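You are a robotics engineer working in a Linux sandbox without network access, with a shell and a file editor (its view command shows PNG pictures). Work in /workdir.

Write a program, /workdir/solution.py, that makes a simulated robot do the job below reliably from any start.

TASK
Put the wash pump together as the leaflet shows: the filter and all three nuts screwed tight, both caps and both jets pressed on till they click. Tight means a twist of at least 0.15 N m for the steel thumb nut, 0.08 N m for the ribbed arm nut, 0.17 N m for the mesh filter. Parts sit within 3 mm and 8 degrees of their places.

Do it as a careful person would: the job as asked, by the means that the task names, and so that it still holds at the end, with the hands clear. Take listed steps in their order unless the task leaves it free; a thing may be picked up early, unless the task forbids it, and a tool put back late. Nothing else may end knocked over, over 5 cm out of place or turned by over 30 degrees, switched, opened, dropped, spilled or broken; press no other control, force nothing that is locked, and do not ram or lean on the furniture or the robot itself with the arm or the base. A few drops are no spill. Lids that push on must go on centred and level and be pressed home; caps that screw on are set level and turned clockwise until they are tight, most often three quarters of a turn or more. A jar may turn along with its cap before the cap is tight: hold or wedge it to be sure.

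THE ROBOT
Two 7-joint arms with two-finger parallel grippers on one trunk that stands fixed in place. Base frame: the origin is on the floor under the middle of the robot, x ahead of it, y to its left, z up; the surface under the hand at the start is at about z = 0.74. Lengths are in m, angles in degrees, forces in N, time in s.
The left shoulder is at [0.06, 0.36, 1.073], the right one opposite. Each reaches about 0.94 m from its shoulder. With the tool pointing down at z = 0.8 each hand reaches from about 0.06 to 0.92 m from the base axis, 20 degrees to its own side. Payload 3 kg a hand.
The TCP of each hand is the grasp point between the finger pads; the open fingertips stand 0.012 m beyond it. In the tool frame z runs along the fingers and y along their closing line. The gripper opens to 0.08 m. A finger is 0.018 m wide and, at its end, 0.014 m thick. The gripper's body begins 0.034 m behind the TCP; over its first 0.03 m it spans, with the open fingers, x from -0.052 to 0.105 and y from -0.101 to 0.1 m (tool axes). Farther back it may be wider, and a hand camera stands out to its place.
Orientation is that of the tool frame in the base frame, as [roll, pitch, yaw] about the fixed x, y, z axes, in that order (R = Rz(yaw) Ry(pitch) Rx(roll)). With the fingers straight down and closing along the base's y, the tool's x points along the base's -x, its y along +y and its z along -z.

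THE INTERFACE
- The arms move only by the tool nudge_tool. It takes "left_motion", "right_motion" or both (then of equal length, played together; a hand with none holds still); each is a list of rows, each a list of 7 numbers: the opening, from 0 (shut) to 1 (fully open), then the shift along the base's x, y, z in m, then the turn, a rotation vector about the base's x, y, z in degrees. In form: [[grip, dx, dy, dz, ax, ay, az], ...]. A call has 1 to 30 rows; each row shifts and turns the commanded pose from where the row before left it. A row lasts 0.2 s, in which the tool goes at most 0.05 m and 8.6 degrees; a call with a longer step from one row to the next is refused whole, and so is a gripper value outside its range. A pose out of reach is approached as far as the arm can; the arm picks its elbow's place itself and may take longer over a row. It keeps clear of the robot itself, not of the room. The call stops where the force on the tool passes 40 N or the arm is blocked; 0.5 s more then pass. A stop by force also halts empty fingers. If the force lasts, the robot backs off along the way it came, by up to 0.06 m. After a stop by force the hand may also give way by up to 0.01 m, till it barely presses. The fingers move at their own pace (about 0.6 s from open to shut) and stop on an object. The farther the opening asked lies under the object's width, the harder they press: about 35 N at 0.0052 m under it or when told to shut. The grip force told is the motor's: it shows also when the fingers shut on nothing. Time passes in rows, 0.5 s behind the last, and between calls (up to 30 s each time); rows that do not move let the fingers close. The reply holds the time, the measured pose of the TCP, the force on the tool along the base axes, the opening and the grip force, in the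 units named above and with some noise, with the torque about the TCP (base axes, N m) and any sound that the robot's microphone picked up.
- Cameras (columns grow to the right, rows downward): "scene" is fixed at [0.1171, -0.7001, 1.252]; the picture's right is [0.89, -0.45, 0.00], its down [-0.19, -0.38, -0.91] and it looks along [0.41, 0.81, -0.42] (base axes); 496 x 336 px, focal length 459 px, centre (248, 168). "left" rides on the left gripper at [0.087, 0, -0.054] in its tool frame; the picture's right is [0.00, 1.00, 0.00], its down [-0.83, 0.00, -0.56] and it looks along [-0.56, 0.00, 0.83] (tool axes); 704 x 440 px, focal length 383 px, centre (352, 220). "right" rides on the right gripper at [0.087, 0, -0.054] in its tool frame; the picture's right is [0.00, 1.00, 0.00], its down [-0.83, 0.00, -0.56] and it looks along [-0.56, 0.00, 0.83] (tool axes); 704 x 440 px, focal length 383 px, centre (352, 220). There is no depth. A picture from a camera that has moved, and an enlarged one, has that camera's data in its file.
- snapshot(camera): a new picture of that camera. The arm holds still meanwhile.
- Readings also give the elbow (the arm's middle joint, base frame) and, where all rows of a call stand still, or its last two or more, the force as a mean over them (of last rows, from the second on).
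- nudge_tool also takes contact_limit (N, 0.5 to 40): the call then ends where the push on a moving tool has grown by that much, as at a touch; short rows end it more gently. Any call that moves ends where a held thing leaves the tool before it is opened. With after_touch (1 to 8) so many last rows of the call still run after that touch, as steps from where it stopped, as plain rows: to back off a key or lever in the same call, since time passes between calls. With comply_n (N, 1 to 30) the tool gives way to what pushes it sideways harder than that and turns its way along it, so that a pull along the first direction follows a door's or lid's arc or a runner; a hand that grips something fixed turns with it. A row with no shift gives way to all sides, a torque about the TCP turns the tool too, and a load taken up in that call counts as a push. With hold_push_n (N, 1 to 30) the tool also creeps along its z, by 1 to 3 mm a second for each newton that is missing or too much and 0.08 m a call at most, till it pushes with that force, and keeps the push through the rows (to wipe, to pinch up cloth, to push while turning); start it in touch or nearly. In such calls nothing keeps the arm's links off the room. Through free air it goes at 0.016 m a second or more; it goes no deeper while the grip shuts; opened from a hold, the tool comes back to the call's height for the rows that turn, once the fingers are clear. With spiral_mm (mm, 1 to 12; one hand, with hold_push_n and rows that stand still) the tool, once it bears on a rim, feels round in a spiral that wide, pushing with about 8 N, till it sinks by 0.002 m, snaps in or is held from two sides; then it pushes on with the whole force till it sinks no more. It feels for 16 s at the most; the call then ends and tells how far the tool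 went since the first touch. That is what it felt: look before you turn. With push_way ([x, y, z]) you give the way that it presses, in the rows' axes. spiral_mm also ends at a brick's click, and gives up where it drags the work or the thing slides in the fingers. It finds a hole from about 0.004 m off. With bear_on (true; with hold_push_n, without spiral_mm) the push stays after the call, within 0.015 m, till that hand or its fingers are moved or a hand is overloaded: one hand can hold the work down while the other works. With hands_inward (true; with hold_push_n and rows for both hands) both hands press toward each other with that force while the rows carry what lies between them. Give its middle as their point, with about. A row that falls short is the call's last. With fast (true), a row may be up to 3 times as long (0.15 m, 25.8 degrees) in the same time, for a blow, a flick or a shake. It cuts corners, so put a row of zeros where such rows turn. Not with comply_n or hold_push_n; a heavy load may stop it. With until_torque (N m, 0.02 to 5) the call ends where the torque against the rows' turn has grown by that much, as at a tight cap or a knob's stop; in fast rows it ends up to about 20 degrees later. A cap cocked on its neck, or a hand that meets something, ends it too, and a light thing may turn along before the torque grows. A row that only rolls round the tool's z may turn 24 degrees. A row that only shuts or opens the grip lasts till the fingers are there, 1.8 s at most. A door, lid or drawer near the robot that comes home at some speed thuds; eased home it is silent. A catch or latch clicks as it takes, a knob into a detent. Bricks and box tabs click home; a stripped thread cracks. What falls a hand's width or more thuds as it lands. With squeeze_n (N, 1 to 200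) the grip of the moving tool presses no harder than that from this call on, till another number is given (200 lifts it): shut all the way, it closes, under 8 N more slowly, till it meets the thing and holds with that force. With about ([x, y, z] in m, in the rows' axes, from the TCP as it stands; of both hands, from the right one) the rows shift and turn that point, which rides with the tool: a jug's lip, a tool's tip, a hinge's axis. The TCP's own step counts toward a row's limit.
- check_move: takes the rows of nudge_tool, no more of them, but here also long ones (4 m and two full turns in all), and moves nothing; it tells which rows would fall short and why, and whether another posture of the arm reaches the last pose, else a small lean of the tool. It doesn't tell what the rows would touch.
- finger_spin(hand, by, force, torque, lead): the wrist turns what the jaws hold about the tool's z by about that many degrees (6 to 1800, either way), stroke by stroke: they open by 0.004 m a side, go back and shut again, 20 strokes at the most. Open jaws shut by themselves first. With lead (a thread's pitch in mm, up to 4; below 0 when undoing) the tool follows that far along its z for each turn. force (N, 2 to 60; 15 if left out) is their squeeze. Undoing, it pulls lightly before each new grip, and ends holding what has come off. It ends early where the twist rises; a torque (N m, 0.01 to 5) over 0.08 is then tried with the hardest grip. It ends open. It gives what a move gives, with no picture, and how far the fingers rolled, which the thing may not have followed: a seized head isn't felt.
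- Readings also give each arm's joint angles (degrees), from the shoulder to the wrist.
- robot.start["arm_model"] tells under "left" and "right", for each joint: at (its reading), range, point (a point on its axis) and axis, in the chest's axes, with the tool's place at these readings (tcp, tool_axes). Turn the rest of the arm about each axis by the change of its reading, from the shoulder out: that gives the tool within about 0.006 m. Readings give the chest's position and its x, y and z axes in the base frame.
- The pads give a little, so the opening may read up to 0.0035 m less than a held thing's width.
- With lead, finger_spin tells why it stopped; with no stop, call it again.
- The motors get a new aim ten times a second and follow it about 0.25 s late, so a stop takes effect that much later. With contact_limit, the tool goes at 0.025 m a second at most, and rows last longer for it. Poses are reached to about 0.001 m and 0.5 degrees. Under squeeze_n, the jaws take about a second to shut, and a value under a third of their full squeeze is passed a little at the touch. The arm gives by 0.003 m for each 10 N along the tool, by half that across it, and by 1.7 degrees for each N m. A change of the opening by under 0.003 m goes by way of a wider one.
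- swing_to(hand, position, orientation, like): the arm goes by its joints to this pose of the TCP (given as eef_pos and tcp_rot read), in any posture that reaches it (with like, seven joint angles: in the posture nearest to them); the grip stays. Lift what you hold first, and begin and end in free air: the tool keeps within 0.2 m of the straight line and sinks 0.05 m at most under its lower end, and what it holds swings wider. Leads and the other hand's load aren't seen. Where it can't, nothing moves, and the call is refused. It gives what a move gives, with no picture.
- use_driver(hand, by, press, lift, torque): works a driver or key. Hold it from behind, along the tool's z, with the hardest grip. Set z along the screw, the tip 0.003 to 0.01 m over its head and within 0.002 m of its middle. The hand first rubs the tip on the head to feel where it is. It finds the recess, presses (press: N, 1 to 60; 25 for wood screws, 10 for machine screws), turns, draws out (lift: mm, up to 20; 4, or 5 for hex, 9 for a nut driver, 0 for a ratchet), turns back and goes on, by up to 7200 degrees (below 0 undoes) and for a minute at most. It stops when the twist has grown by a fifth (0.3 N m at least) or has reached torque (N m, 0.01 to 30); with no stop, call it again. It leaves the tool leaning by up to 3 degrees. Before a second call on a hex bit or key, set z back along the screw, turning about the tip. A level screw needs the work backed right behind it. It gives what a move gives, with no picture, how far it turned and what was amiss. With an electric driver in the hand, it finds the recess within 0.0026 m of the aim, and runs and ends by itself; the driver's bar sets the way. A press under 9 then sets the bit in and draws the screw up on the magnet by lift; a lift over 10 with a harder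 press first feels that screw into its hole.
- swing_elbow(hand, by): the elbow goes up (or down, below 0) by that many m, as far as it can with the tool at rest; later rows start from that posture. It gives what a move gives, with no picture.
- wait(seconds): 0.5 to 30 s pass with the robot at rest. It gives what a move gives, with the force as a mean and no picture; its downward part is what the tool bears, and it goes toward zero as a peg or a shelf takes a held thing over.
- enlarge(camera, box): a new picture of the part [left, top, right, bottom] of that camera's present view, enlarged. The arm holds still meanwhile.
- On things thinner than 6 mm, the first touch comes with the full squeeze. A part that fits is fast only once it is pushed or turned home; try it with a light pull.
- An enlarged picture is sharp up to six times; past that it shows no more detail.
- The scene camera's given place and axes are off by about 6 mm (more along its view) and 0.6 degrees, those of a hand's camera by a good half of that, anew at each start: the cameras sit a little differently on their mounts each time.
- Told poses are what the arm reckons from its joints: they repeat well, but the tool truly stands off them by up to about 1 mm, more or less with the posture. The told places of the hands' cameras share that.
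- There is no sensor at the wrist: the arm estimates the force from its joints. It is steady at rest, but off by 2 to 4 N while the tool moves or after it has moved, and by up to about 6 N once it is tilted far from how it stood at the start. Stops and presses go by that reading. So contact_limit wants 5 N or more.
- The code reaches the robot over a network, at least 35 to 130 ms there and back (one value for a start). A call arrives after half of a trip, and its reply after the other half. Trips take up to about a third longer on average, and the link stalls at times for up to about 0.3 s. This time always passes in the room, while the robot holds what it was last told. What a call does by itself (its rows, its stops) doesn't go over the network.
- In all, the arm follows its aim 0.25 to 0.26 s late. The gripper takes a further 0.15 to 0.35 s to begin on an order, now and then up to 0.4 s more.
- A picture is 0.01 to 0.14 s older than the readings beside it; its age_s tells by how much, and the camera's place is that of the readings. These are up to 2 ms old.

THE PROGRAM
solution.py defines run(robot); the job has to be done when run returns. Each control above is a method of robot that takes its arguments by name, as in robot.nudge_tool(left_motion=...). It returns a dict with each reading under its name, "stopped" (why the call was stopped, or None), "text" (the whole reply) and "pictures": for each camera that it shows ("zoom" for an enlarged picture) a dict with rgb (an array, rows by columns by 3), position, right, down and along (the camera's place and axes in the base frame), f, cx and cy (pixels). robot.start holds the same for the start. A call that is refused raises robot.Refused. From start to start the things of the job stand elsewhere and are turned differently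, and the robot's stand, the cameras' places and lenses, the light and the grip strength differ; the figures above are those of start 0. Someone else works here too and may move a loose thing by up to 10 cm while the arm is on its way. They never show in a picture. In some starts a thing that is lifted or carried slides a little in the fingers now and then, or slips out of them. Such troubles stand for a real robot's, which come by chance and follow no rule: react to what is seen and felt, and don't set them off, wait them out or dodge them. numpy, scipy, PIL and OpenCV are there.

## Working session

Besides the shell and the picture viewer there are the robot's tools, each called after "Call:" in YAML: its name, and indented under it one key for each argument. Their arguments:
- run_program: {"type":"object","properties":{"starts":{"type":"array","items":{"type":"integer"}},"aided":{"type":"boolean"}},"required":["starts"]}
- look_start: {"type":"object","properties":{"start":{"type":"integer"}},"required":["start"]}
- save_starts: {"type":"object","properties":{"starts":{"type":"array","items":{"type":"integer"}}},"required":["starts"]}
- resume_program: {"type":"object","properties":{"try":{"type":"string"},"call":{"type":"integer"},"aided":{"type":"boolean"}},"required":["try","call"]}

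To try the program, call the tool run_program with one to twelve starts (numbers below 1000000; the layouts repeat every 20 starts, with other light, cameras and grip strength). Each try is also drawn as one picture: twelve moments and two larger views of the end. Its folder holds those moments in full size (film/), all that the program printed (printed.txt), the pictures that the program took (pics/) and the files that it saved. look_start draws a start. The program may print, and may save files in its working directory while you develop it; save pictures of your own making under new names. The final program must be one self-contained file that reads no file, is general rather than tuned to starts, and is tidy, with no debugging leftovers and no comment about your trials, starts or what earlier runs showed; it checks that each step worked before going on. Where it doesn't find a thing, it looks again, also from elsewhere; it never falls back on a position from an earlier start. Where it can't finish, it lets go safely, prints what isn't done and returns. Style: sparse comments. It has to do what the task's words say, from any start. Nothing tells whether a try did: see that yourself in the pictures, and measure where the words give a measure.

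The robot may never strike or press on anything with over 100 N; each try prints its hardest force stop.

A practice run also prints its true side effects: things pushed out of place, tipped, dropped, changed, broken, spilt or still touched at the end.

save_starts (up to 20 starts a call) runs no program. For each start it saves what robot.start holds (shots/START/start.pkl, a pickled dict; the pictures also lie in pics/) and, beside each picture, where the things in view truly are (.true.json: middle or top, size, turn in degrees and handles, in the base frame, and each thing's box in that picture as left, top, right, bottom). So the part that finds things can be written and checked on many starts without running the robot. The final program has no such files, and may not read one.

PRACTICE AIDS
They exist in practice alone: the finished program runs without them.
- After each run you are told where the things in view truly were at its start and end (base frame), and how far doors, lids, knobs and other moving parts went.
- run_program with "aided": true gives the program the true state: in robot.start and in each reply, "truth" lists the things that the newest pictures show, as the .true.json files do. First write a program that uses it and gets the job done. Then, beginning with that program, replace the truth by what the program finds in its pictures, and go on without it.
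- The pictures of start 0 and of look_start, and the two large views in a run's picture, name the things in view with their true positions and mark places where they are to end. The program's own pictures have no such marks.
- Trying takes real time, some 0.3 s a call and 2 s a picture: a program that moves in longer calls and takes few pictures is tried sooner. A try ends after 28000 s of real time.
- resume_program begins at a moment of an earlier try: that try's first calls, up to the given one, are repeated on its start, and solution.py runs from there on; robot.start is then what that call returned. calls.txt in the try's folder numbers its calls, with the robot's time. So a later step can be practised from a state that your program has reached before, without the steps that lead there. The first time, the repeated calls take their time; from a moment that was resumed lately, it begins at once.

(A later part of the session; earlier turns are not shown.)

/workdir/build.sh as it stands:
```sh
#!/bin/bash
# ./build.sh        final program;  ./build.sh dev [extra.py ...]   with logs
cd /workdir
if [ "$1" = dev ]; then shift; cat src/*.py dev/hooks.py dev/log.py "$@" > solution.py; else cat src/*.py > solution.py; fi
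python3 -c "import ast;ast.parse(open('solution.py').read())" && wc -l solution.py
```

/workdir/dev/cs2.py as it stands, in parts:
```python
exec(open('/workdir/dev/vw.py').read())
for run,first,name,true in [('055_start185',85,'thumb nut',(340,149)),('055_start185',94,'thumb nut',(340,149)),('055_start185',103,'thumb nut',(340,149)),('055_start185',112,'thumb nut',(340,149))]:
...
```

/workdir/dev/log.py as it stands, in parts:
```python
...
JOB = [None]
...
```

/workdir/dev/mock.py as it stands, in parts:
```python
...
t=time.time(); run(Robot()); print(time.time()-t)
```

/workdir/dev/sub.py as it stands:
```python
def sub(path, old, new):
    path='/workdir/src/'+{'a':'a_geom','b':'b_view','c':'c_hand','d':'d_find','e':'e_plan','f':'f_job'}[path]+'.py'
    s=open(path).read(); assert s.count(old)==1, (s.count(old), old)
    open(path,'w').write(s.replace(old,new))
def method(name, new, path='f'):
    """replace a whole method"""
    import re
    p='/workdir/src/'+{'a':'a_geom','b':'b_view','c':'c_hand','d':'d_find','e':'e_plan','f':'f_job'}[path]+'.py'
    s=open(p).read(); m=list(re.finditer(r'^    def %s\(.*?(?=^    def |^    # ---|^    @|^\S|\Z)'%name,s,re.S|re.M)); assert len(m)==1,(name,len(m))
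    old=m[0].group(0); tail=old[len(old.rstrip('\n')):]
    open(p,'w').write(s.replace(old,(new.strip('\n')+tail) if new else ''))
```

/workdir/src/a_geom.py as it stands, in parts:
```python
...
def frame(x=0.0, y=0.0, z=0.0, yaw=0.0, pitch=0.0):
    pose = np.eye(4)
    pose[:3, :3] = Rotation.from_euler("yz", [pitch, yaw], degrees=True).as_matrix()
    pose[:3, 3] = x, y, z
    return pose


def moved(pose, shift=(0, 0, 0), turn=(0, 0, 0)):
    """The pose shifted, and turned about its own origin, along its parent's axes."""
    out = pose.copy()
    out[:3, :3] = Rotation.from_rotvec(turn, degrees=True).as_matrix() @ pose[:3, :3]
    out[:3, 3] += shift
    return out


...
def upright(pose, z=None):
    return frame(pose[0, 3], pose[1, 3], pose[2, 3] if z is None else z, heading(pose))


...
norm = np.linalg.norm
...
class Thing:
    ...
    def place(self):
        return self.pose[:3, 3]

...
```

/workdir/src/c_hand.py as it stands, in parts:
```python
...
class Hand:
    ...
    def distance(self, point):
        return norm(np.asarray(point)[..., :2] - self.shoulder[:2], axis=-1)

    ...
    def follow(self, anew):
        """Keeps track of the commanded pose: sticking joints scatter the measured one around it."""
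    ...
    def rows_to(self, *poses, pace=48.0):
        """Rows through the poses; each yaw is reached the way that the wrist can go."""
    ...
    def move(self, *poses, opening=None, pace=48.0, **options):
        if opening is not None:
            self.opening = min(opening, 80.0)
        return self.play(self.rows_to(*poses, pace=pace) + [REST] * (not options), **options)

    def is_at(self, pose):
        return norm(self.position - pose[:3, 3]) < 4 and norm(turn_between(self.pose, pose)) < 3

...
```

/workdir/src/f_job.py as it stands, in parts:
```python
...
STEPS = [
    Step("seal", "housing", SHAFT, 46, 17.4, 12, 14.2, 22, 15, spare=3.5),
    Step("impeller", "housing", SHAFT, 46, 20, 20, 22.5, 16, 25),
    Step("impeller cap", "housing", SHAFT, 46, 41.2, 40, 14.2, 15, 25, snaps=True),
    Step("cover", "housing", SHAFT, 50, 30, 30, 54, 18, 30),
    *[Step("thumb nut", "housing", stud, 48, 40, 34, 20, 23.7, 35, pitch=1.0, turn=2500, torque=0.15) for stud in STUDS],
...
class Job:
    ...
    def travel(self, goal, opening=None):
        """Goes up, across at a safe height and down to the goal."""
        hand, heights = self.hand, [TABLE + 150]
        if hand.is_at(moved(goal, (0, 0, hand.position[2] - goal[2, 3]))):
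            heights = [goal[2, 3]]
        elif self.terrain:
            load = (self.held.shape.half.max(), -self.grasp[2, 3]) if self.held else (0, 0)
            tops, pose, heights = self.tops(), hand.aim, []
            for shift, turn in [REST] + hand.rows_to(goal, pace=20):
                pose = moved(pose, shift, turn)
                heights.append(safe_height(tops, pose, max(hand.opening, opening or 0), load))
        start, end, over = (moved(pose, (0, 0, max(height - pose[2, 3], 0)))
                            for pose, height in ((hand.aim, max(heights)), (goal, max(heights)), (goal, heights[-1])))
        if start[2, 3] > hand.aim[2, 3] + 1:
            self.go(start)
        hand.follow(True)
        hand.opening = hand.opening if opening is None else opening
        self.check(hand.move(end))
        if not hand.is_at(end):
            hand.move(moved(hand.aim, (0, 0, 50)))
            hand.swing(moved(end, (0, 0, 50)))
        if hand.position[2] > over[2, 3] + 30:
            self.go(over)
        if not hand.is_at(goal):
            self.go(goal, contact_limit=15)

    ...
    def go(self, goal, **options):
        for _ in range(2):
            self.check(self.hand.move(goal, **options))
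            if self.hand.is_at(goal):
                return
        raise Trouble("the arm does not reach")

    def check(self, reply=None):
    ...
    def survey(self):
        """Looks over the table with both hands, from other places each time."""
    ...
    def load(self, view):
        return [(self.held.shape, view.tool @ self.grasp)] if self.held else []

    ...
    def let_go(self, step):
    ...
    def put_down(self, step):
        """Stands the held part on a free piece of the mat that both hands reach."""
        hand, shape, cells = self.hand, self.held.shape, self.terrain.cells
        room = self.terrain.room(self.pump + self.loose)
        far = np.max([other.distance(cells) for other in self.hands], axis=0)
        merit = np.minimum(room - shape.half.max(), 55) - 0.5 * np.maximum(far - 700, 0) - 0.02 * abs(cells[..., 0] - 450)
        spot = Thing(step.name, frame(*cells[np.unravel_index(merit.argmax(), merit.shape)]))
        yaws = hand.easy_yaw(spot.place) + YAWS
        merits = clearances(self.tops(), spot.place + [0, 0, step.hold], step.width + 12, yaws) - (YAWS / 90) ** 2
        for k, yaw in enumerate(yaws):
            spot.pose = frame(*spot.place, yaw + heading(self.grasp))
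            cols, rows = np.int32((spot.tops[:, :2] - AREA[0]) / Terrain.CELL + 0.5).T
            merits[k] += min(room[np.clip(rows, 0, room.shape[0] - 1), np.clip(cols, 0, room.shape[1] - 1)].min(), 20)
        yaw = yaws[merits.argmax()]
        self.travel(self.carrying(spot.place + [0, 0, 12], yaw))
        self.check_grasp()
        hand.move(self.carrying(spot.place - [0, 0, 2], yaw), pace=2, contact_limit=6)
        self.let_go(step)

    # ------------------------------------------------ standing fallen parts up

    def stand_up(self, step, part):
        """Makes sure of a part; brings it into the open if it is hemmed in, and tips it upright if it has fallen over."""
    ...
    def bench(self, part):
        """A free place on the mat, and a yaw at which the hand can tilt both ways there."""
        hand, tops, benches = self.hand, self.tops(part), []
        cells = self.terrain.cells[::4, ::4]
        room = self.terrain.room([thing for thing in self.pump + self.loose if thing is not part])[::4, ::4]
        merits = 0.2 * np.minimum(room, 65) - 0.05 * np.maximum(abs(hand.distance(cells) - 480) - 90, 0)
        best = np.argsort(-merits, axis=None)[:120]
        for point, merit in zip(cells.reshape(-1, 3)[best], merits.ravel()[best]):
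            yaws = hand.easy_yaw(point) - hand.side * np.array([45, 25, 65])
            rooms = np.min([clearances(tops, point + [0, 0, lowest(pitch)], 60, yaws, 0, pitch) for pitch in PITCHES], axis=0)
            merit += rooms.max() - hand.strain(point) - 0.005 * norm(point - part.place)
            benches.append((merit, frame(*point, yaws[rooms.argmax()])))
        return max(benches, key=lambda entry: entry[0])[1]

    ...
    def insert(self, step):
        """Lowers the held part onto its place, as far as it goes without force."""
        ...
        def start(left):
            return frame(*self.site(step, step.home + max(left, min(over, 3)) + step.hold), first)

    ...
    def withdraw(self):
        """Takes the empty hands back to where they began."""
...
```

```bash
cd /workdir && export OPENBLAS_NUM_THREADS=1; grep -h "out of reach" runs/04[3-9]*/log.txt runs/05*/log.txt | grep -o "(row [0-9]*: [a-z' ]*" | sed 's/row [0-9]*//' | sort | uniq -c; awk '$1>=409 && $1<=413' runs/055_start183/log.txt | grep -v fit# | cut -c1-300; grep -v "fit#" runs/056_start196/log.txt | awk '/DROPPED thumb/{p=1} p' | grep -B14 -m1 "  ! " | cut -c1-200;  grep -v "fit#" runs/055_start187/log.txt | awk '/DROPPED arm nut/{p=1} p' | grep -B10 -m1 "  ! " | cut -c1-200
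```

```text
     17 (: joint 
      4 (: the arm is stretched
     17 (: the arm would meet the other arm
 409 t795     l nudge 2  (316.00 -14.10 787.00 | -6.88 26.10 -164.8) gap 15.1/36 [-0.3, 0.7, -1.2] [-0.12, 0.06, -0.03]  
 410 t796     l nudge 5  (312.20 -12.30 786.70 | -0.07 -0.12 -166.2) gap 15.1/37 [0.5, -0.8, 0.6] [0.21, 0.06, -0.03]  
 411 t798     l nudge 7  (312.10 -12.10 786.40 | 10.12 -39.59 -165.8) gap 15.1/37 [1.0, -2.0, 1.6] [0.38, 0.28, 0.12]  
 412 t799     l nudge 1 {'contact_limit': 12} (313.40 -9.80 774.70 | 9.79 -40.39 -166.1) gap 15.1/37 [0.7, -1.5, 2.8] [0.28, 0.36, 0.22]  ['left hand out of reach, approached as far as the arm can: row 1 (row 1: joint 1, 2 at its end (1 is at the shoulder); short by 0.012 m and 1.0 degrees)']
 413 t800     l nudge 1 {'contact_limit': 12} (313.40 -8.50 771.90 | 9.67 -40.77 -165.7) gap 15.1/37 [0.9, -1.9, 3.2] [0.34, 0.34, 0.3]  ['left hand out of reach, approached as far as the arm can: row 1 (row 1: joint 1, 2 at its end (1 is at the shoulder); short by 0.01 m and 1.0 degrees)']
 413 t800   ! shift Trouble('the arm does not reach')
 413 t800   ! stand_up Trouble('the arm does not reach')
 413 t800 put_down jet
 100 t194     r nudge 9  (563.80 -12.80 877.80 | -0.05 0.22 -12.9) gap 80.1/0 [1.3, -0.2, 0.1] [-0.27, -0.13, -0.02]  
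 102 t198     r nudge 16  (610.30 -57.20 878.30 | -0.03 0.10 107.2) gap 80.1/0 [0.3, -2.0, -0.3] [-0.07, -0.11, -0.04]  
 104 t202     r nudge 16  (625.90 5.20 877.70 | -0.00 0.14 -133.1) gap 80.1/0 [0.5, -1.6, 0.1] [0.11, -0.16, 0.01]  
 105 t202   resting v42 share 0.74
 105 t202   rest 180 (599.19 -26.03 740.00 | -0.00 0.00 0.0) TRUE(600 -26 740 yaw 58 tilt 180)
 105 t202 bench thumb nut
 105 t202   bench (296.00 164.00 740.00 | -0.00 0.00 155.8)
 105 t202 free_side thumb nut  
 105 t202   side (-150, 0) room -7.1
 105 t202 shift thumb nut thumb nut     
 106 t212     r nudge 28  (598.80 -27.40 821.50 | -0.10 -0.01 5.5) gap 33.6/0 [0.1, -1.2, 0.7] [-0.15, -0.13, -0.05]  
 107 t214     r nudge 1 {'contact_limit': 15} (598.80 -27.00 783.30 | -0.10 -0.01 5.6) gap 33.6/0 [0.4, -0.8, 0.2] [-0.12, -0.05, 0.01]  
 108 t214     r nudge 2  (598.80 -27.10 783.30 | -0.10 -0.01 5.6) gap 33.6/0 [0.2, -1.3, 0.0] [-0.2, -0.08, 0.16]  
 109 t216     r nudge 1 {'contact_limit': 12} (599.80 -27.00 775.60 | -0.20 -0.02 5.5) gap 33.6/1 [0.9, -0.1, 0.1] [0.0, -0.23, -0.15] stopped in row 1 (right hand): the force on the tool changed by a
 109 t216   ! shift Trouble('the hand met something')
 171 t318   rest 180 (461.86 -27.63 740.00 | 0.00 0.00 -0.0) TRUE(462 -27 740 yaw 71 tilt 180)
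 171 t318 bench arm nut
 171 t318   bench (344.00 -108.00 740.00 | -0.00 0.00 131.6)
 171 t318 free_side arm nut  
 171 t318   side (-120, 0) room 10.6
 171 t318 shift arm nut arm nut     
 172 t328     r nudge 29  (461.10 -27.10 822.10 | -0.06 -0.22 11.9) gap 40.0/0 [0.3, 1.1, 0.0] [-0.06, -0.12, 0.1]  
 173 t330     r nudge 1 {'contact_limit': 15} (461.00 -27.20 784.00 | -0.08 -0.12 11.5) gap 40.0/0 [0.5, 1.4, 0.9] [-0.16, -0.15, 0.04]  
 174 t330     r nudge 2  (460.90 -27.00 784.20 | -0.08 -0.12 11.6) gap 40.0/0 [0.6, 1.6, 0.9] [-0.21, -0.19, 0.05]  
 175 t332     r nudge 1 {'contact_limit': 12} (461.70 -26.50 768.20 | -0.18 -0.14 11.6) gap 40.0/0 [1.2, 0.3, 1.0] [0.06, 0.0, 0.11] stopped in row 1 (right hand): the force on the tool changed by as 
 175 t332   ! shift Trouble('the hand met something')
```

```bash
cd /workdir && export OPENBLAS_NUM_THREADS=1; python3 - <<'EOF'
import sys; sys.path.insert(0,'/workdir/dev')
from sub import *
sub('f','''        if start[2, 3] > hand.aim[2, 3] + 1:
            self.go(start)
''','''        if start[2, 3] > hand.aim[2, 3] + 1:
            self.check(hand.move(start))
            if not hand.is_at(start):
                self.go(upright(start))
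''')
sub('f','''        self.let_go(step)
        self.go(moved(hand.aim, (0, 0, 60)))
''','''        self.let_go(step)
        self.check(hand.move(moved(hand.aim, (0, 0, 60))))
''')
sub('f','''        merits = 0.2 * np.minimum(room, 65) - 0.05 * np.maximum(abs(hand.distance(cells) - 480) - 90, 0)
''','''        merits = 0.2 * np.minimum(room, 65) - 0.05 * np.maximum(abs(hand.distance(cells) - 480) - 90, 0)
        merits -= 0.03 * np.maximum(30 - hand.side * cells[..., 1], 0)
''')
EOF
./build.sh dev && python3 dev/mock.py 22 | tail -2; ls runs/056_start190/*.pkl; grep -n "mount" runs/056_start190/log.txt; cat > dev/y11.py <<'EOF'

def run(robot):
    d = pickle.load(open('/workdir/runs/056_start190/views/63.pkl', 'rb'))
    s = Job(robot); JOB[0] = s
    s.pump = [Thing(*t) for t in d['pump']]; s.loose = [Thing(*t) for t in d['loose']]
    for h, n in zip(s.hands, (63, 57)):
        for k in range(n, 0, -1):
            e = pickle.load(open('/workdir/runs/056_start190/views/%d.pkl' % k, 'rb'))
            if e['hand'] == h.name: break
        h.mount, h.calibrated = e['mount'], True; h.follow(True)
    s.hand = s.hands[0]
    s.travel(frame(420, 0, 950))
    print('got away', s.hand.position)
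    s.survey()
    step = STEPS[4]; p = min([t for t in s.loose if t.name == step.name], key=lambda t: norm(t.place[:2] - (295, 200)))
    s.stand_up(step, p); print('stands', p.place)
    for h in s.hands: h.start = h.rest
    s.withdraw()
EOF
./build.sh dev dev/y11.py
```

```text
1809 solution.py
The pump is put together.
4.26344108581543
63:  28 t36   mount [ 0.25 -2.7   0.55] [0.48 0.04 0.23]
108:  41 t60   mount [-1.93  0.85  4.16] [0.29 0.09 0.09]
1827 solution.py
ls: cannot access 'runs/056_start190/*.pkl': No such file or directory
```

Call:
resume_program:
  try: "056_start190"
  call: 216
  aided: true

```text
start 190: the program crashed; ended at 404 s after 3 calls; force stops 0; side effects: none; picture: runs/057_start190/film.png
truly, at the start (base frame, m): pump housing middle [0.56, -0.029, 0.764], turned -78.0 degrees; shaft seal middle [0.377, 0.21, 0.744], turned -31.0 degrees; pump impeller middle [0.344, 0.113, 0.75], turned 6.0 degrees; pump cover middle [0.633, 0.193, 0.778], turned 5.0 degrees; thrust ring middle [0.475, 0.318, 0.745], turned -138.0 degrees; spare spray arm middle [0.353, -0.044, 0.749], turned -86.0 degrees; drain valve middle [0.535, 0.192, 0.757], turned 55.0 degrees; coarse strainer middle [0.546, -0.197, 0.759], turned -25.0 degrees; impeller cap middle [0.411, 0.102, 0.745], turned -177.0 degrees; steel thumb nut middle [0.42, -0.204, 0.749], turned 156.0 degrees; steel thumb nut middle [0.45, -0.262, 0.749], turned 155.0 degrees; ribbed arm nut middle [0.277, -0.03, 0.748], turned -123.0 degrees; spray jet middle [0.273, 0.075, 0.746], turned -6.0 degrees; spray jet middle [0.401, -0.143, 0.746], turned -76.0 degrees; valve cap middle [0.659, -0.203, 0.752], turned 132.0 degrees; mesh filter middle [0.277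, -0.106, 0.763], turned 153.0 degrees
truly, at the end (base frame, m): pump housing middle [0.56, -0.029, 0.764], turned -78.0 degrees; shaft seal middle [0.377, 0.21, 0.744], turned -31.0 degrees; pump impeller middle [0.344, 0.113, 0.75], turned 6.0 degrees; pump cover middle [0.633, 0.193, 0.778], turned 5.0 degrees; thrust ring middle [0.475, 0.318, 0.745], turned -138.0 degrees; spare spray arm middle [0.353, -0.044, 0.749], turned -86.0 degrees; drain valve middle [0.535, 0.192, 0.757], turned 55.0 degrees; coarse strainer middle [0.546, -0.197, 0.759], turned -25.0 degrees; impeller cap middle [0.411, 0.102, 0.745], turned -177.0 degrees; steel thumb nut middle [0.42, -0.204, 0.749], turned 156.0 degrees; steel thumb nut middle [0.294, 0.201, 0.75], turned 75.0 degrees; ribbed arm nut middle [0.452, 0.171, 0.748], turned -64.0 degrees; spray jet middle [0.273, 0.075, 0.746], turned -6.0 degrees; valve cap middle [0.659, -0.203, 0.752], turned 132.0 degrees; mesh filter middle [0.277, -0.106, 0.763], turned 153.0 degrees; blue button middle [0.355, 0.36, 0.747], turned -90.0 degrees
Traceback (most recent call last):
  File "solution.py", line 1821, in run
    s.travel(frame(420, 0, 950))
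    ~~~~~~~~^^^^^^^^^^^^^^^^^^^^
  File "solution.py", line 990, in travel
    self.go(upright(start))
    ~~~~~~~^^^^^^^^^^^^^^^^
  File "solution.py", line 1014, in go
    raise Trouble("the arm does not reach")
<run_path>.Trouble: the arm does not reach
```

```bash
cd /workdir && cut -c1-330 runs/057_start190/log.txt; cat > dev/y12.py <<'EOF'

def run(robot):
    s = Job(robot); r, l = s.hands
    for h in s.hands: h.follow(True)
    print({k: v for k, v in robot.start.items() if 'elbow' in k or 'joint' in k})
    def chk(name, *poses):
        rows = [[r.opening / 80, *(np.array(a) / 1000).tolist(), *np.array(b, float).tolist()] for a, b in r.rows_to(*poses)]
        print(name, robot.check_move(right_motion=rows)['text'][:260].replace('\n', ' '))
    chk('straighten', upright(r.aim))
    chk('toward own side', moved(r.aim, (0, -40, 0)))
    chk('toward own side + up', moved(r.aim, (0, -60, 40)))
    chk('forward + up', moved(r.aim, (60, 0, 40)))
    chk('to shoulder + straighten', upright(moved(r.aim, (-25, -55, 30))))
    print(l.move(moved(l.aim, (0, 80, 60)))['text'][-200:])
    print(l.position, {k: v for k, v in l.readings.items() if 'elbow' in k})
    chk('up', moved(r.aim, (0, 0, 80)))
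    chk('straighten', upright(r.aim))
EOF
./build.sh dev dev/y12.py
```

```text
   1 t403     r nudge 3  (295.70 196.40 813.10 | -16.54 -39.23 157.0) gap 33.4/0 [-0.6, -0.3, 0.0] [-0.26, -0.21, 0.15]  ['right hand out of reach, approached as far as the arm can: row 1 (row 1: the arm would meet the other arm; short by 0.038 m and 0.0 degrees)']
   2 t403     r nudge 7  (295.80 196.40 813.10 | -16.61 -39.20 156.9) gap 33.4/0 [-0.8, -0.7, 0.0] [-0.21, -0.21, 0.2]  ['right hand out of reach, approached as far as the arm can: row 1 (row 1: the arm would meet the other arm; short by 0.013 m and 8.0 degrees)']
   3 t404     r nudge 7  (295.70 196.40 813.10 | -16.61 -39.20 156.9) gap 33.4/0 [-0.8, -0.6, -0.1] [-0.21, -0.25, 0.21]  ['right hand out of reach, approached as far as the arm can: row 1 (row 1: the arm would meet the other arm; short by 0.013 m and 8.0 degrees)']
1826 solution.py
```

Call:
resume_program:
  try: "056_start190"
  call: 216
  aided: true

```text
start 190: the program ran to its end; ended at 404 s after 8 calls; force stops 0; side effects: none; picture: runs/058_start190/film.png
truly, at the start (base frame, m): pump housing middle [0.56, -0.029, 0.764], turned -78.0 degrees; shaft seal middle [0.377, 0.21, 0.744], turned -31.0 degrees; pump impeller middle [0.344, 0.113, 0.75], turned 6.0 degrees; pump cover middle [0.633, 0.193, 0.778], turned 5.0 degrees; thrust ring middle [0.475, 0.318, 0.745], turned -138.0 degrees; spare spray arm middle [0.353, -0.044, 0.749], turned -86.0 degrees; drain valve middle [0.535, 0.192, 0.757], turned 55.0 degrees; coarse strainer middle [0.546, -0.197, 0.759], turned -25.0 degrees; impeller cap middle [0.411, 0.102, 0.745], turned -177.0 degrees; steel thumb nut middle [0.42, -0.204, 0.749], turned 156.0 degrees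; steel thumb nut middle [0.45, -0.262, 0.749], turned 155.0 degrees; ribbed arm nut middle [0.277, -0.03, 0.748], turned -123.0 degrees; spray jet middle [0.273, 0.075, 0.746], turned -6.0 degrees; spray jet middle [0.401, -0.143, 0.746], turned -76.0 degrees; valve cap middle [0.659, -0.203, 0.752], turned 132.0 degrees; mesh filter middle [0.277, -0.106, 0.763], turned 153.0 degrees
truly, at the end (base frame, m): pump housing middle [0.56, -0.029, 0.764], turned -78.0 degrees; shaft seal middle [0.377, 0.21, 0.744], turned -31.0 degrees; pump impeller middle [0.344, 0.113, 0.75], turned 6.0 degrees; pump cover middle [0.633, 0.193, 0.778], turned 5.0 degrees; thrust ring middle [0.475, 0.318, 0.745], turned -138.0 degrees; spare spray arm middle [0.353, -0.044, 0.749], turned -86.0 degrees; drain valve middle [0.535, 0.192, 0.757], turned 55.0 degrees; coarse strainer middle [0.546, -0.197, 0.759], turned -25.0 degrees; impeller cap middle [0.411, 0.102, 0.745], turned -177.0 degrees; steel thumb nut middle [0.42, -0.204, 0.749], turned 156.0 degrees; steel thumb nut middle [0.294, 0.201, 0.75], turned 75.0 degrees; ribbed arm nut middle [0.452, 0.171, 0.748], turned -64.0 degrees; spray jet middle [0.273, 0.075, 0.746], turned -6.0 degrees; valve cap middle [0.659, -0.203, 0.752], turned 132.0 degrees; mesh filter middle [0.277, -0.106, 0.763], turned 153.0 degrees; blue button middle [0.355, 0.36, 0.747], turned -90.0 degrees
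{'left_joint angles': [-65.6, -44.9, 38.4, 152.6, 27.9, 67.9, -47.4], 'left_elbow': [0.034, 0.1769, 1.342], 'right_joint angles': [-49.7, -63.8, 122.3, 108.1, 6.7, 45.3, -76.6], 'right_elbow': [-0.083, -0.084, 1.173], "right joints allow a turn about the tool's z of": [0.0, 0.0]}
straighten right hand would fall short: row 1, 2, 3, 4, 5, 6 (row 1: the arm would meet the other arm; short by 0.0 m and 8.0 degrees; another posture of the arm reaches the last pose)
toward own side every row is in reach
toward own side + up right hand would fall short: row 1, 2 (row 1: the arm would meet the other arm; short by 0.033 m and 0.0 degrees; another posture of the arm reaches the last pose)
forward + up right hand would fall short: row 1, 2 (row 1: the arm would meet the other arm; short by 0.036 m and 0.0 degrees; no clear posture reaches the last pose from here; it does with the tool turned by [9.0, -4.0, 11.0] degrees about the base axes)
to shoulder + straighten right hand would fall short: row 1, 2, 3, 4, 5, 6 (row 1: the arm would meet the other arm; short by 0.011 m and 8.0 degrees; another posture of the arm reaches the last pose)
w: [-0.0829, -0.0839, 1.172]
left joints allow a turn about the tool's z of: [80.0, -200.0]
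chest position: [0.0002, 0.0, 1.0729]
chest axes: [[1.0, 0.0, 0.0], [0.0, 1.0, 0.0001], [0.0, -0.0001, 1.0]]
[ 378.9  581.1 1119.8] {'left_elbow': [0.066, 0.2189, 1.367], 'right_elbow': [-0.0829, -0.0839, 1.172]}
up right hand would fall short: row 1, 2 (row 1: the arm would meet the other arm; short by 0.033 m and 0.0 degrees; no clear posture reaches the last pose from here; it does with the tool turned by [9.0, -4.0, 11.0] degrees about the base axes)
straighten right hand would fall short: row 1, 2, 3, 4, 5, 6 (row 1: the arm would meet the other arm; short by 0.0 m and 4.0 degrees; another posture of the arm reaches the last pose)
```

```bash
cd /workdir && ls && cat build.sh && grep -n "def travel" -A48 src/c_hand.py src/f_job.py | head -120; cat dev/y11.py
```

```text
__pycache__
build.sh
dev
devlib.py
log.txt
mk.sh
mont.py
pics
runs
shots
solution.py
src
src_bak_0155
src_bak_0505
src_bak_0825
src_bak_1020
start0
truthlib.py
#!/bin/bash
# ./build.sh        final program;  ./build.sh dev [extra.py ...]   with logs
cd /workdir
if [ "$1" = dev ]; then shift; cat src/*.py dev/hooks.py dev/log.py "$@" > solution.py; else cat src/*.py > solution.py; fi
python3 -c "import ast;ast.parse(open('solution.py').read())" && wc -l solution.py
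src/f_job.py:83:    def travel(self, goal, opening=None):
src/f_job.py-84-        """Goes up, across at a safe height and down to the goal."""
src/f_job.py-85-        hand, heights = self.hand, [TABLE + 150]
src/f_job.py-86-        if hand.is_at(moved(goal, (0, 0, hand.position[2] - goal[2, 3]))):
src/f_job.py-87-            heights = [goal[2, 3]]
src/f_job.py-88-        elif self.terrain:
src/f_job.py-89-            load = (self.held.shape.half.max(), -self.grasp[2, 3]) if self.held else (0, 0)
src/f_job.py-90-            tops, pose, heights = self.tops(), hand.aim, []
src/f_job.py-91-            for shift, turn in [REST] + hand.rows_to(goal, pace=20):
src/f_job.py-92-                pose = moved(pose, shift, turn)
src/f_job.py-93-                heights.append(safe_height(tops, pose, max(hand.opening, opening or 0), load))
src/f_job.py-94-        start, end, over = (moved(pose, (0, 0, max(height - pose[2, 3], 0)))
src/f_job.py-95-                            for pose, height in ((hand.aim, max(heights)), (goal, max(heights)), (goal, heights[-1])))
src/f_job.py-96-        if start[2, 3] > hand.aim[2, 3] + 1:
src/f_job.py-97-            self.check(hand.move(start))
src/f_job.py-98-            if not hand.is_at(start):
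src/f_job.py-99-                self.go(upright(start))
src/f_job.py-100-        hand.follow(True)
src/f_job.py-101-        hand.opening = hand.opening if opening is None else opening
src/f_job.py-102-        self.check(hand.move(end))
src/f_job.py-103-        if not hand.is_at(end):
src/f_job.py-104-            hand.move(moved(hand.aim, (0, 0, 50)))
src/f_job.py-105-            hand.swing(moved(end, (0, 0, 50)))
src/f_job.py-106-        if hand.position[2] > over[2, 3] + 30:
src/f_job.py-107-            self.go(over)
src/f_job.py-108-        if not hand.is_at(goal):
src/f_job.py-109-            self.go(goal, contact_limit=15)
src/f_job.py-110-
src/f_job.py-111-    def hover(self, pose):
src/f_job.py-112-        """Goes as near to a pose to look from as the arm's reach and the room allow."""
src/f_job.py-113-        pose = self.hand.within_reach(pose)
src/f_job.py-114-        if self.terrain:
src/f_job.py-115-            pose[2, 3] = max(pose[2, 3], safe_height(self.tops(), pose, 80, (0, 0)))
src/f_job.py-116-        self.travel(self.hand.within_reach(pose), 80)
src/f_job.py-117-
src/f_job.py-118-    def go(self, goal, **options):
src/f_job.py-119-        for _ in range(2):
src/f_job.py-120-            self.check(self.hand.move(goal, **options))
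src/f_job.py-121-            if self.hand.is_at(goal):
src/f_job.py-122-                return
src/f_job.py-123-        raise Trouble("the arm does not reach")
src/f_job.py-124-
src/f_job.py-125-    def check(self, reply=None):
src/f_job.py-126-        if self.held and self.hand.gap < self.width - 5:
src/f_job.py-127-            self.lost = [self.held]
src/f_job.py-128-            self.let_go(self.todo[0])
src/f_job.py-129-            raise Trouble("it left the fingers")
src/f_job.py-130-        # Fingers that are slow to open make the robot report a loss.
src/f_job.py-131-        if reply and reply["stopped"] and "left the tool" not in reply["stopped"]:

def run(robot):
    d = pickle.load(open('/workdir/runs/056_start190/views/63.pkl', 'rb'))
    s = Job(robot); JOB[0] = s
    s.pump = [Thing(*t) for t in d['pump']]; s.loose = [Thing(*t) for t in d['loose']]
    for h, n in zip(s.hands, (63, 57)):
        for k in range(n, 0, -1):
            e = pickle.load(open('/workdir/runs/056_start190/views/%d.pkl' % k, 'rb'))
            if e['hand'] == h.name: break
        h.mount, h.calibrated = e['mount'], True; h.follow(True)
    s.hand = s.hands[0]
    s.travel(frame(420, 0, 950))
    print('got away', s.hand.position)
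    s.survey()
    step = STEPS[4]; p = min([t for t in s.loose if t.name == step.name], key=lambda t: norm(t.place[:2] - (295, 200)))
    s.stand_up(step, p); print('stands', p.place)
    for h in s.hands: h.start = h.rest
    s.withdraw()
```

```bash
cd /workdir && cat src/c_hand.py
```

```text
# ---------------------------------------------------------------- moving

REST = ((0, 0, 0), (0, 0, 0))


class Hand:
    """One arm with its gripper and camera."""

    def __init__(self, robot, name, readings):
        self.robot, self.name, self.readings = robot, name, readings
        self.side = 1 if name == "left" else -1
        self.shoulder = 1000 * np.add(robot.start["arm_model"][name]["point"][0], robot.start["chest position"])
        self.mount, self.calibrated = MOUNT, False
        self.clicked, self.popped, self.failures = False, False, []
        self.rest = frame(380, 500 * self.side, TABLE + 320)
        self.opening, self.yaw, self.aim, self.start = self.gap, 0.0, self.pose, self.pose

    @property
    def pose(self):
        pose = np.eye(4)
        pose[:3, :3] = Rotation.from_euler("xyz", self.readings[self.name + "_tcp_rot"], degrees=True).as_matrix()
        pose[:3, 3] = self.position
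        return pose @ FLIP

    @property
    def position(self):
        return 1000 * np.array(self.readings[self.name + "_eef_pos"])

    @property
    def gap(self):
        return 1000 * self.readings[self.name + "_finger_gap"]

    @property
    def force(self):
        return np.array(self.readings[self.name + "_ft_force"])

    def distance(self, point):
        return norm(np.asarray(point)[..., :2] - self.shoulder[:2], axis=-1)

    def strain(self, point, turns=0.0):
        """How unwillingly the arm works at that point, turned so far from its easy yaw."""
        distance = self.distance(point)
        awkward = 0.003 * max(distance - 730, 0) ** 2 + 0.004 * max(305 - distance, 0) ** 2
        crossed = 0.12 * max(-self.side * point[1] - 240, 0)
        failed = [heading(pose) - self.easy_yaw(point) for pose in self.failures if norm(pose[:2, 3] - point[:2]) < 50]
        again = np.any([abs(wrap(turns - turn)) < 35 for turn in failed], axis=0)
        return 0.004 * distance + awkward + crossed + (turns / 90) ** 2 + 5 * len(failed) + 6 * again

    def easy_yaw(self, point):
        """The yaw at that point which puts the wrist in the middle of its range."""
        dx, dy = np.asarray(point)[:2] - self.shoulder[:2]
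        return np.degrees(np.arctan2(dy, dx)) - 45 * self.side

    def within_reach(self, pose):
        """The pose, shifted if the arm would be stretched or folded up there."""
        x, y, z = apply(inv(pose), self.shoulder)
        to_wrist = np.hypot(np.hypot(x, y) - 88, z - 207)
        excess = to_wrist - np.clip(to_wrist, 240, 690)
        return moved(pose, (self.shoulder - pose[:3, 3]) * [1, 1, 0] * excess / self.distance(pose[:3, 3]))

    def call(self, control, **arguments):
        reply = getattr(self.robot, control)(**arguments)
        self.readings.update({key: value for key, value in reply.items() if key.startswith(("left_", "right_"))})
        for sound in re.findall(r"snap|pop", " ".join(re.findall(r"heard:.*", reply["text"]))):
            self.clicked = sound == "snap"
            self.popped |= sound == "pop"
        return reply

    def play(self, rows, **options):
        """Runs rows of (shift, turn), or of (shift, turn, opening)."""
        table = []
        for shift, turn, *opening in rows:
            self.opening = float(np.clip(opening[0] if opening else self.opening, 0, 80))
            table.append([self.opening / 80, *(np.array(shift) / 1000).tolist(), *np.array(turn, float).tolist()])
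        for first in range(0, len(table), 30):
            reply = self.call("nudge_tool", **{self.name + "_motion": table[first:first + 30]}, **options)
            for shift, turn, *_ in rows[first:first + 30]:
                self.aim = moved(self.aim, shift, turn)
            self.follow(reply["stopped"] or options.keys() & {"hold_push_n", "comply_n"})
            if reply["stopped"]:
                break
        return reply

    def follow(self, anew):
        """Keeps track of the commanded pose: sticking joints scatter the measured one around it."""
        pose = self.pose
        shift, turn = pose[:3, 3] - self.aim[:3, 3], turn_between(self.aim, pose)
        gain = 1.0 if anew or norm(shift) > 2.5 or norm(turn) > 2 else 0.2
        self.aim = moved(self.aim, gain * shift, gain * turn)
        wrist = self.readings[self.name + "_joint angles"][6]
        guess = self.easy_yaw(pose[:3, 3]) + self.side * (wrist + 45)
        self.yaw = guess + wrap(heading(pose) - guess)

    def rows_to(self, *poses, pace=48.0):
        """Rows through the poses; each yaw is reached the way that the wrist can go."""
        rows, pose, yaw = [], self.aim, self.yaw
        for goal in poses:
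            easy = self.easy_yaw(goal[:3, 3])
            spin = wrap(heading(goal) - yaw)
            if abs(yaw + spin - easy) > 165:
                spin = easy + wrap(heading(goal) - easy) - yaw
            lean = turn_between(moved(pose, turn=(0, 0, spin)), goal)
            shift = goal[:3, 3] - pose[:3, 3]
            count = int(max(norm(shift) / pace, np.hypot(spin, norm(lean)) / 8.2)) + 1
            start = pose
            for k in np.arange(1, count + 1) / count:
                step = moved(moved(start, turn=(0, 0, spin)), turn=k * lean)
                step = moved(step, k * shift, (0, 0, (k - 1) * spin))
                rows.append((step[:3, 3] - pose[:3, 3], turn_between(pose, step)))
                pose = step
            yaw += spin
        return rows

    def move(self, *poses, opening=None, pace=48.0, **options):
        if opening is not None:
            self.opening = min(opening, 80.0)
        return self.play(self.rows_to(*poses, pace=pace) + [REST] * (not options), **options)

    def is_at(self, pose):
        return norm(self.position - pose[:3, 3]) < 4 and norm(turn_between(self.pose, pose)) < 3

    def swing(self, pose):
        angles = Rotation.from_matrix((pose @ FLIP)[:3, :3]).as_euler("xyz", degrees=True)
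        self.call("swing_to", hand=self.name, position=(pose[:3, 3] / 1000).tolist(), orientation=angles.tolist())
        self.follow(True)

    def grip(self, opening, **options):
        return self.play([(*REST, opening)], **options)

    def look(self, points=None, margin=6.0):
        """A picture, enlarged to the given points if there are any."""
        if points is not None:
            local = apply(inv(self.pose @ self.mount), points)
            uv = np.array([WIDTH, HEIGHT]) / 2 + FOCUS * local[:, :2] / np.maximum(local[:, 2:], 1)
            size = np.ptp(uv, axis=0) + 2 * margin * FOCUS / max(local[:, 2].min(), 30)
            size = np.array([WIDTH, HEIGHT]) * max(size[0] / WIDTH, size[1] / HEIGHT, 0.25)
            if size[0] < 0.9 * WIDTH:
                corner = np.clip((uv.min(0) + uv.max(0) - size) / 2, 0, np.array([WIDTH, HEIGHT]) - size)
                box = [int(v) for v in (*corner, *(corner + size))]
                return View(self, self.call("enlarge", camera=self.name, box=box)["pictures"]["zoom"])
        return View(self, self.call("snapshot", camera=self.name)["pictures"][self.name])


def aimed_at(point, distance, yaw, pitch=0.0):
    """The hand's pose that has the point in the middle of the picture."""
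    pose = frame(yaw=yaw, pitch=pitch)
    return moved(pose, np.asarray(point) - apply(pose @ MOUNT, (0, 0, distance)))


def corners(shape, pose):
    x, y = shape.half
    return apply(pose, [(i * x, j * y, z) for i in (1, -1) for j in (1, -1) for z in (0, shape.height)])
```

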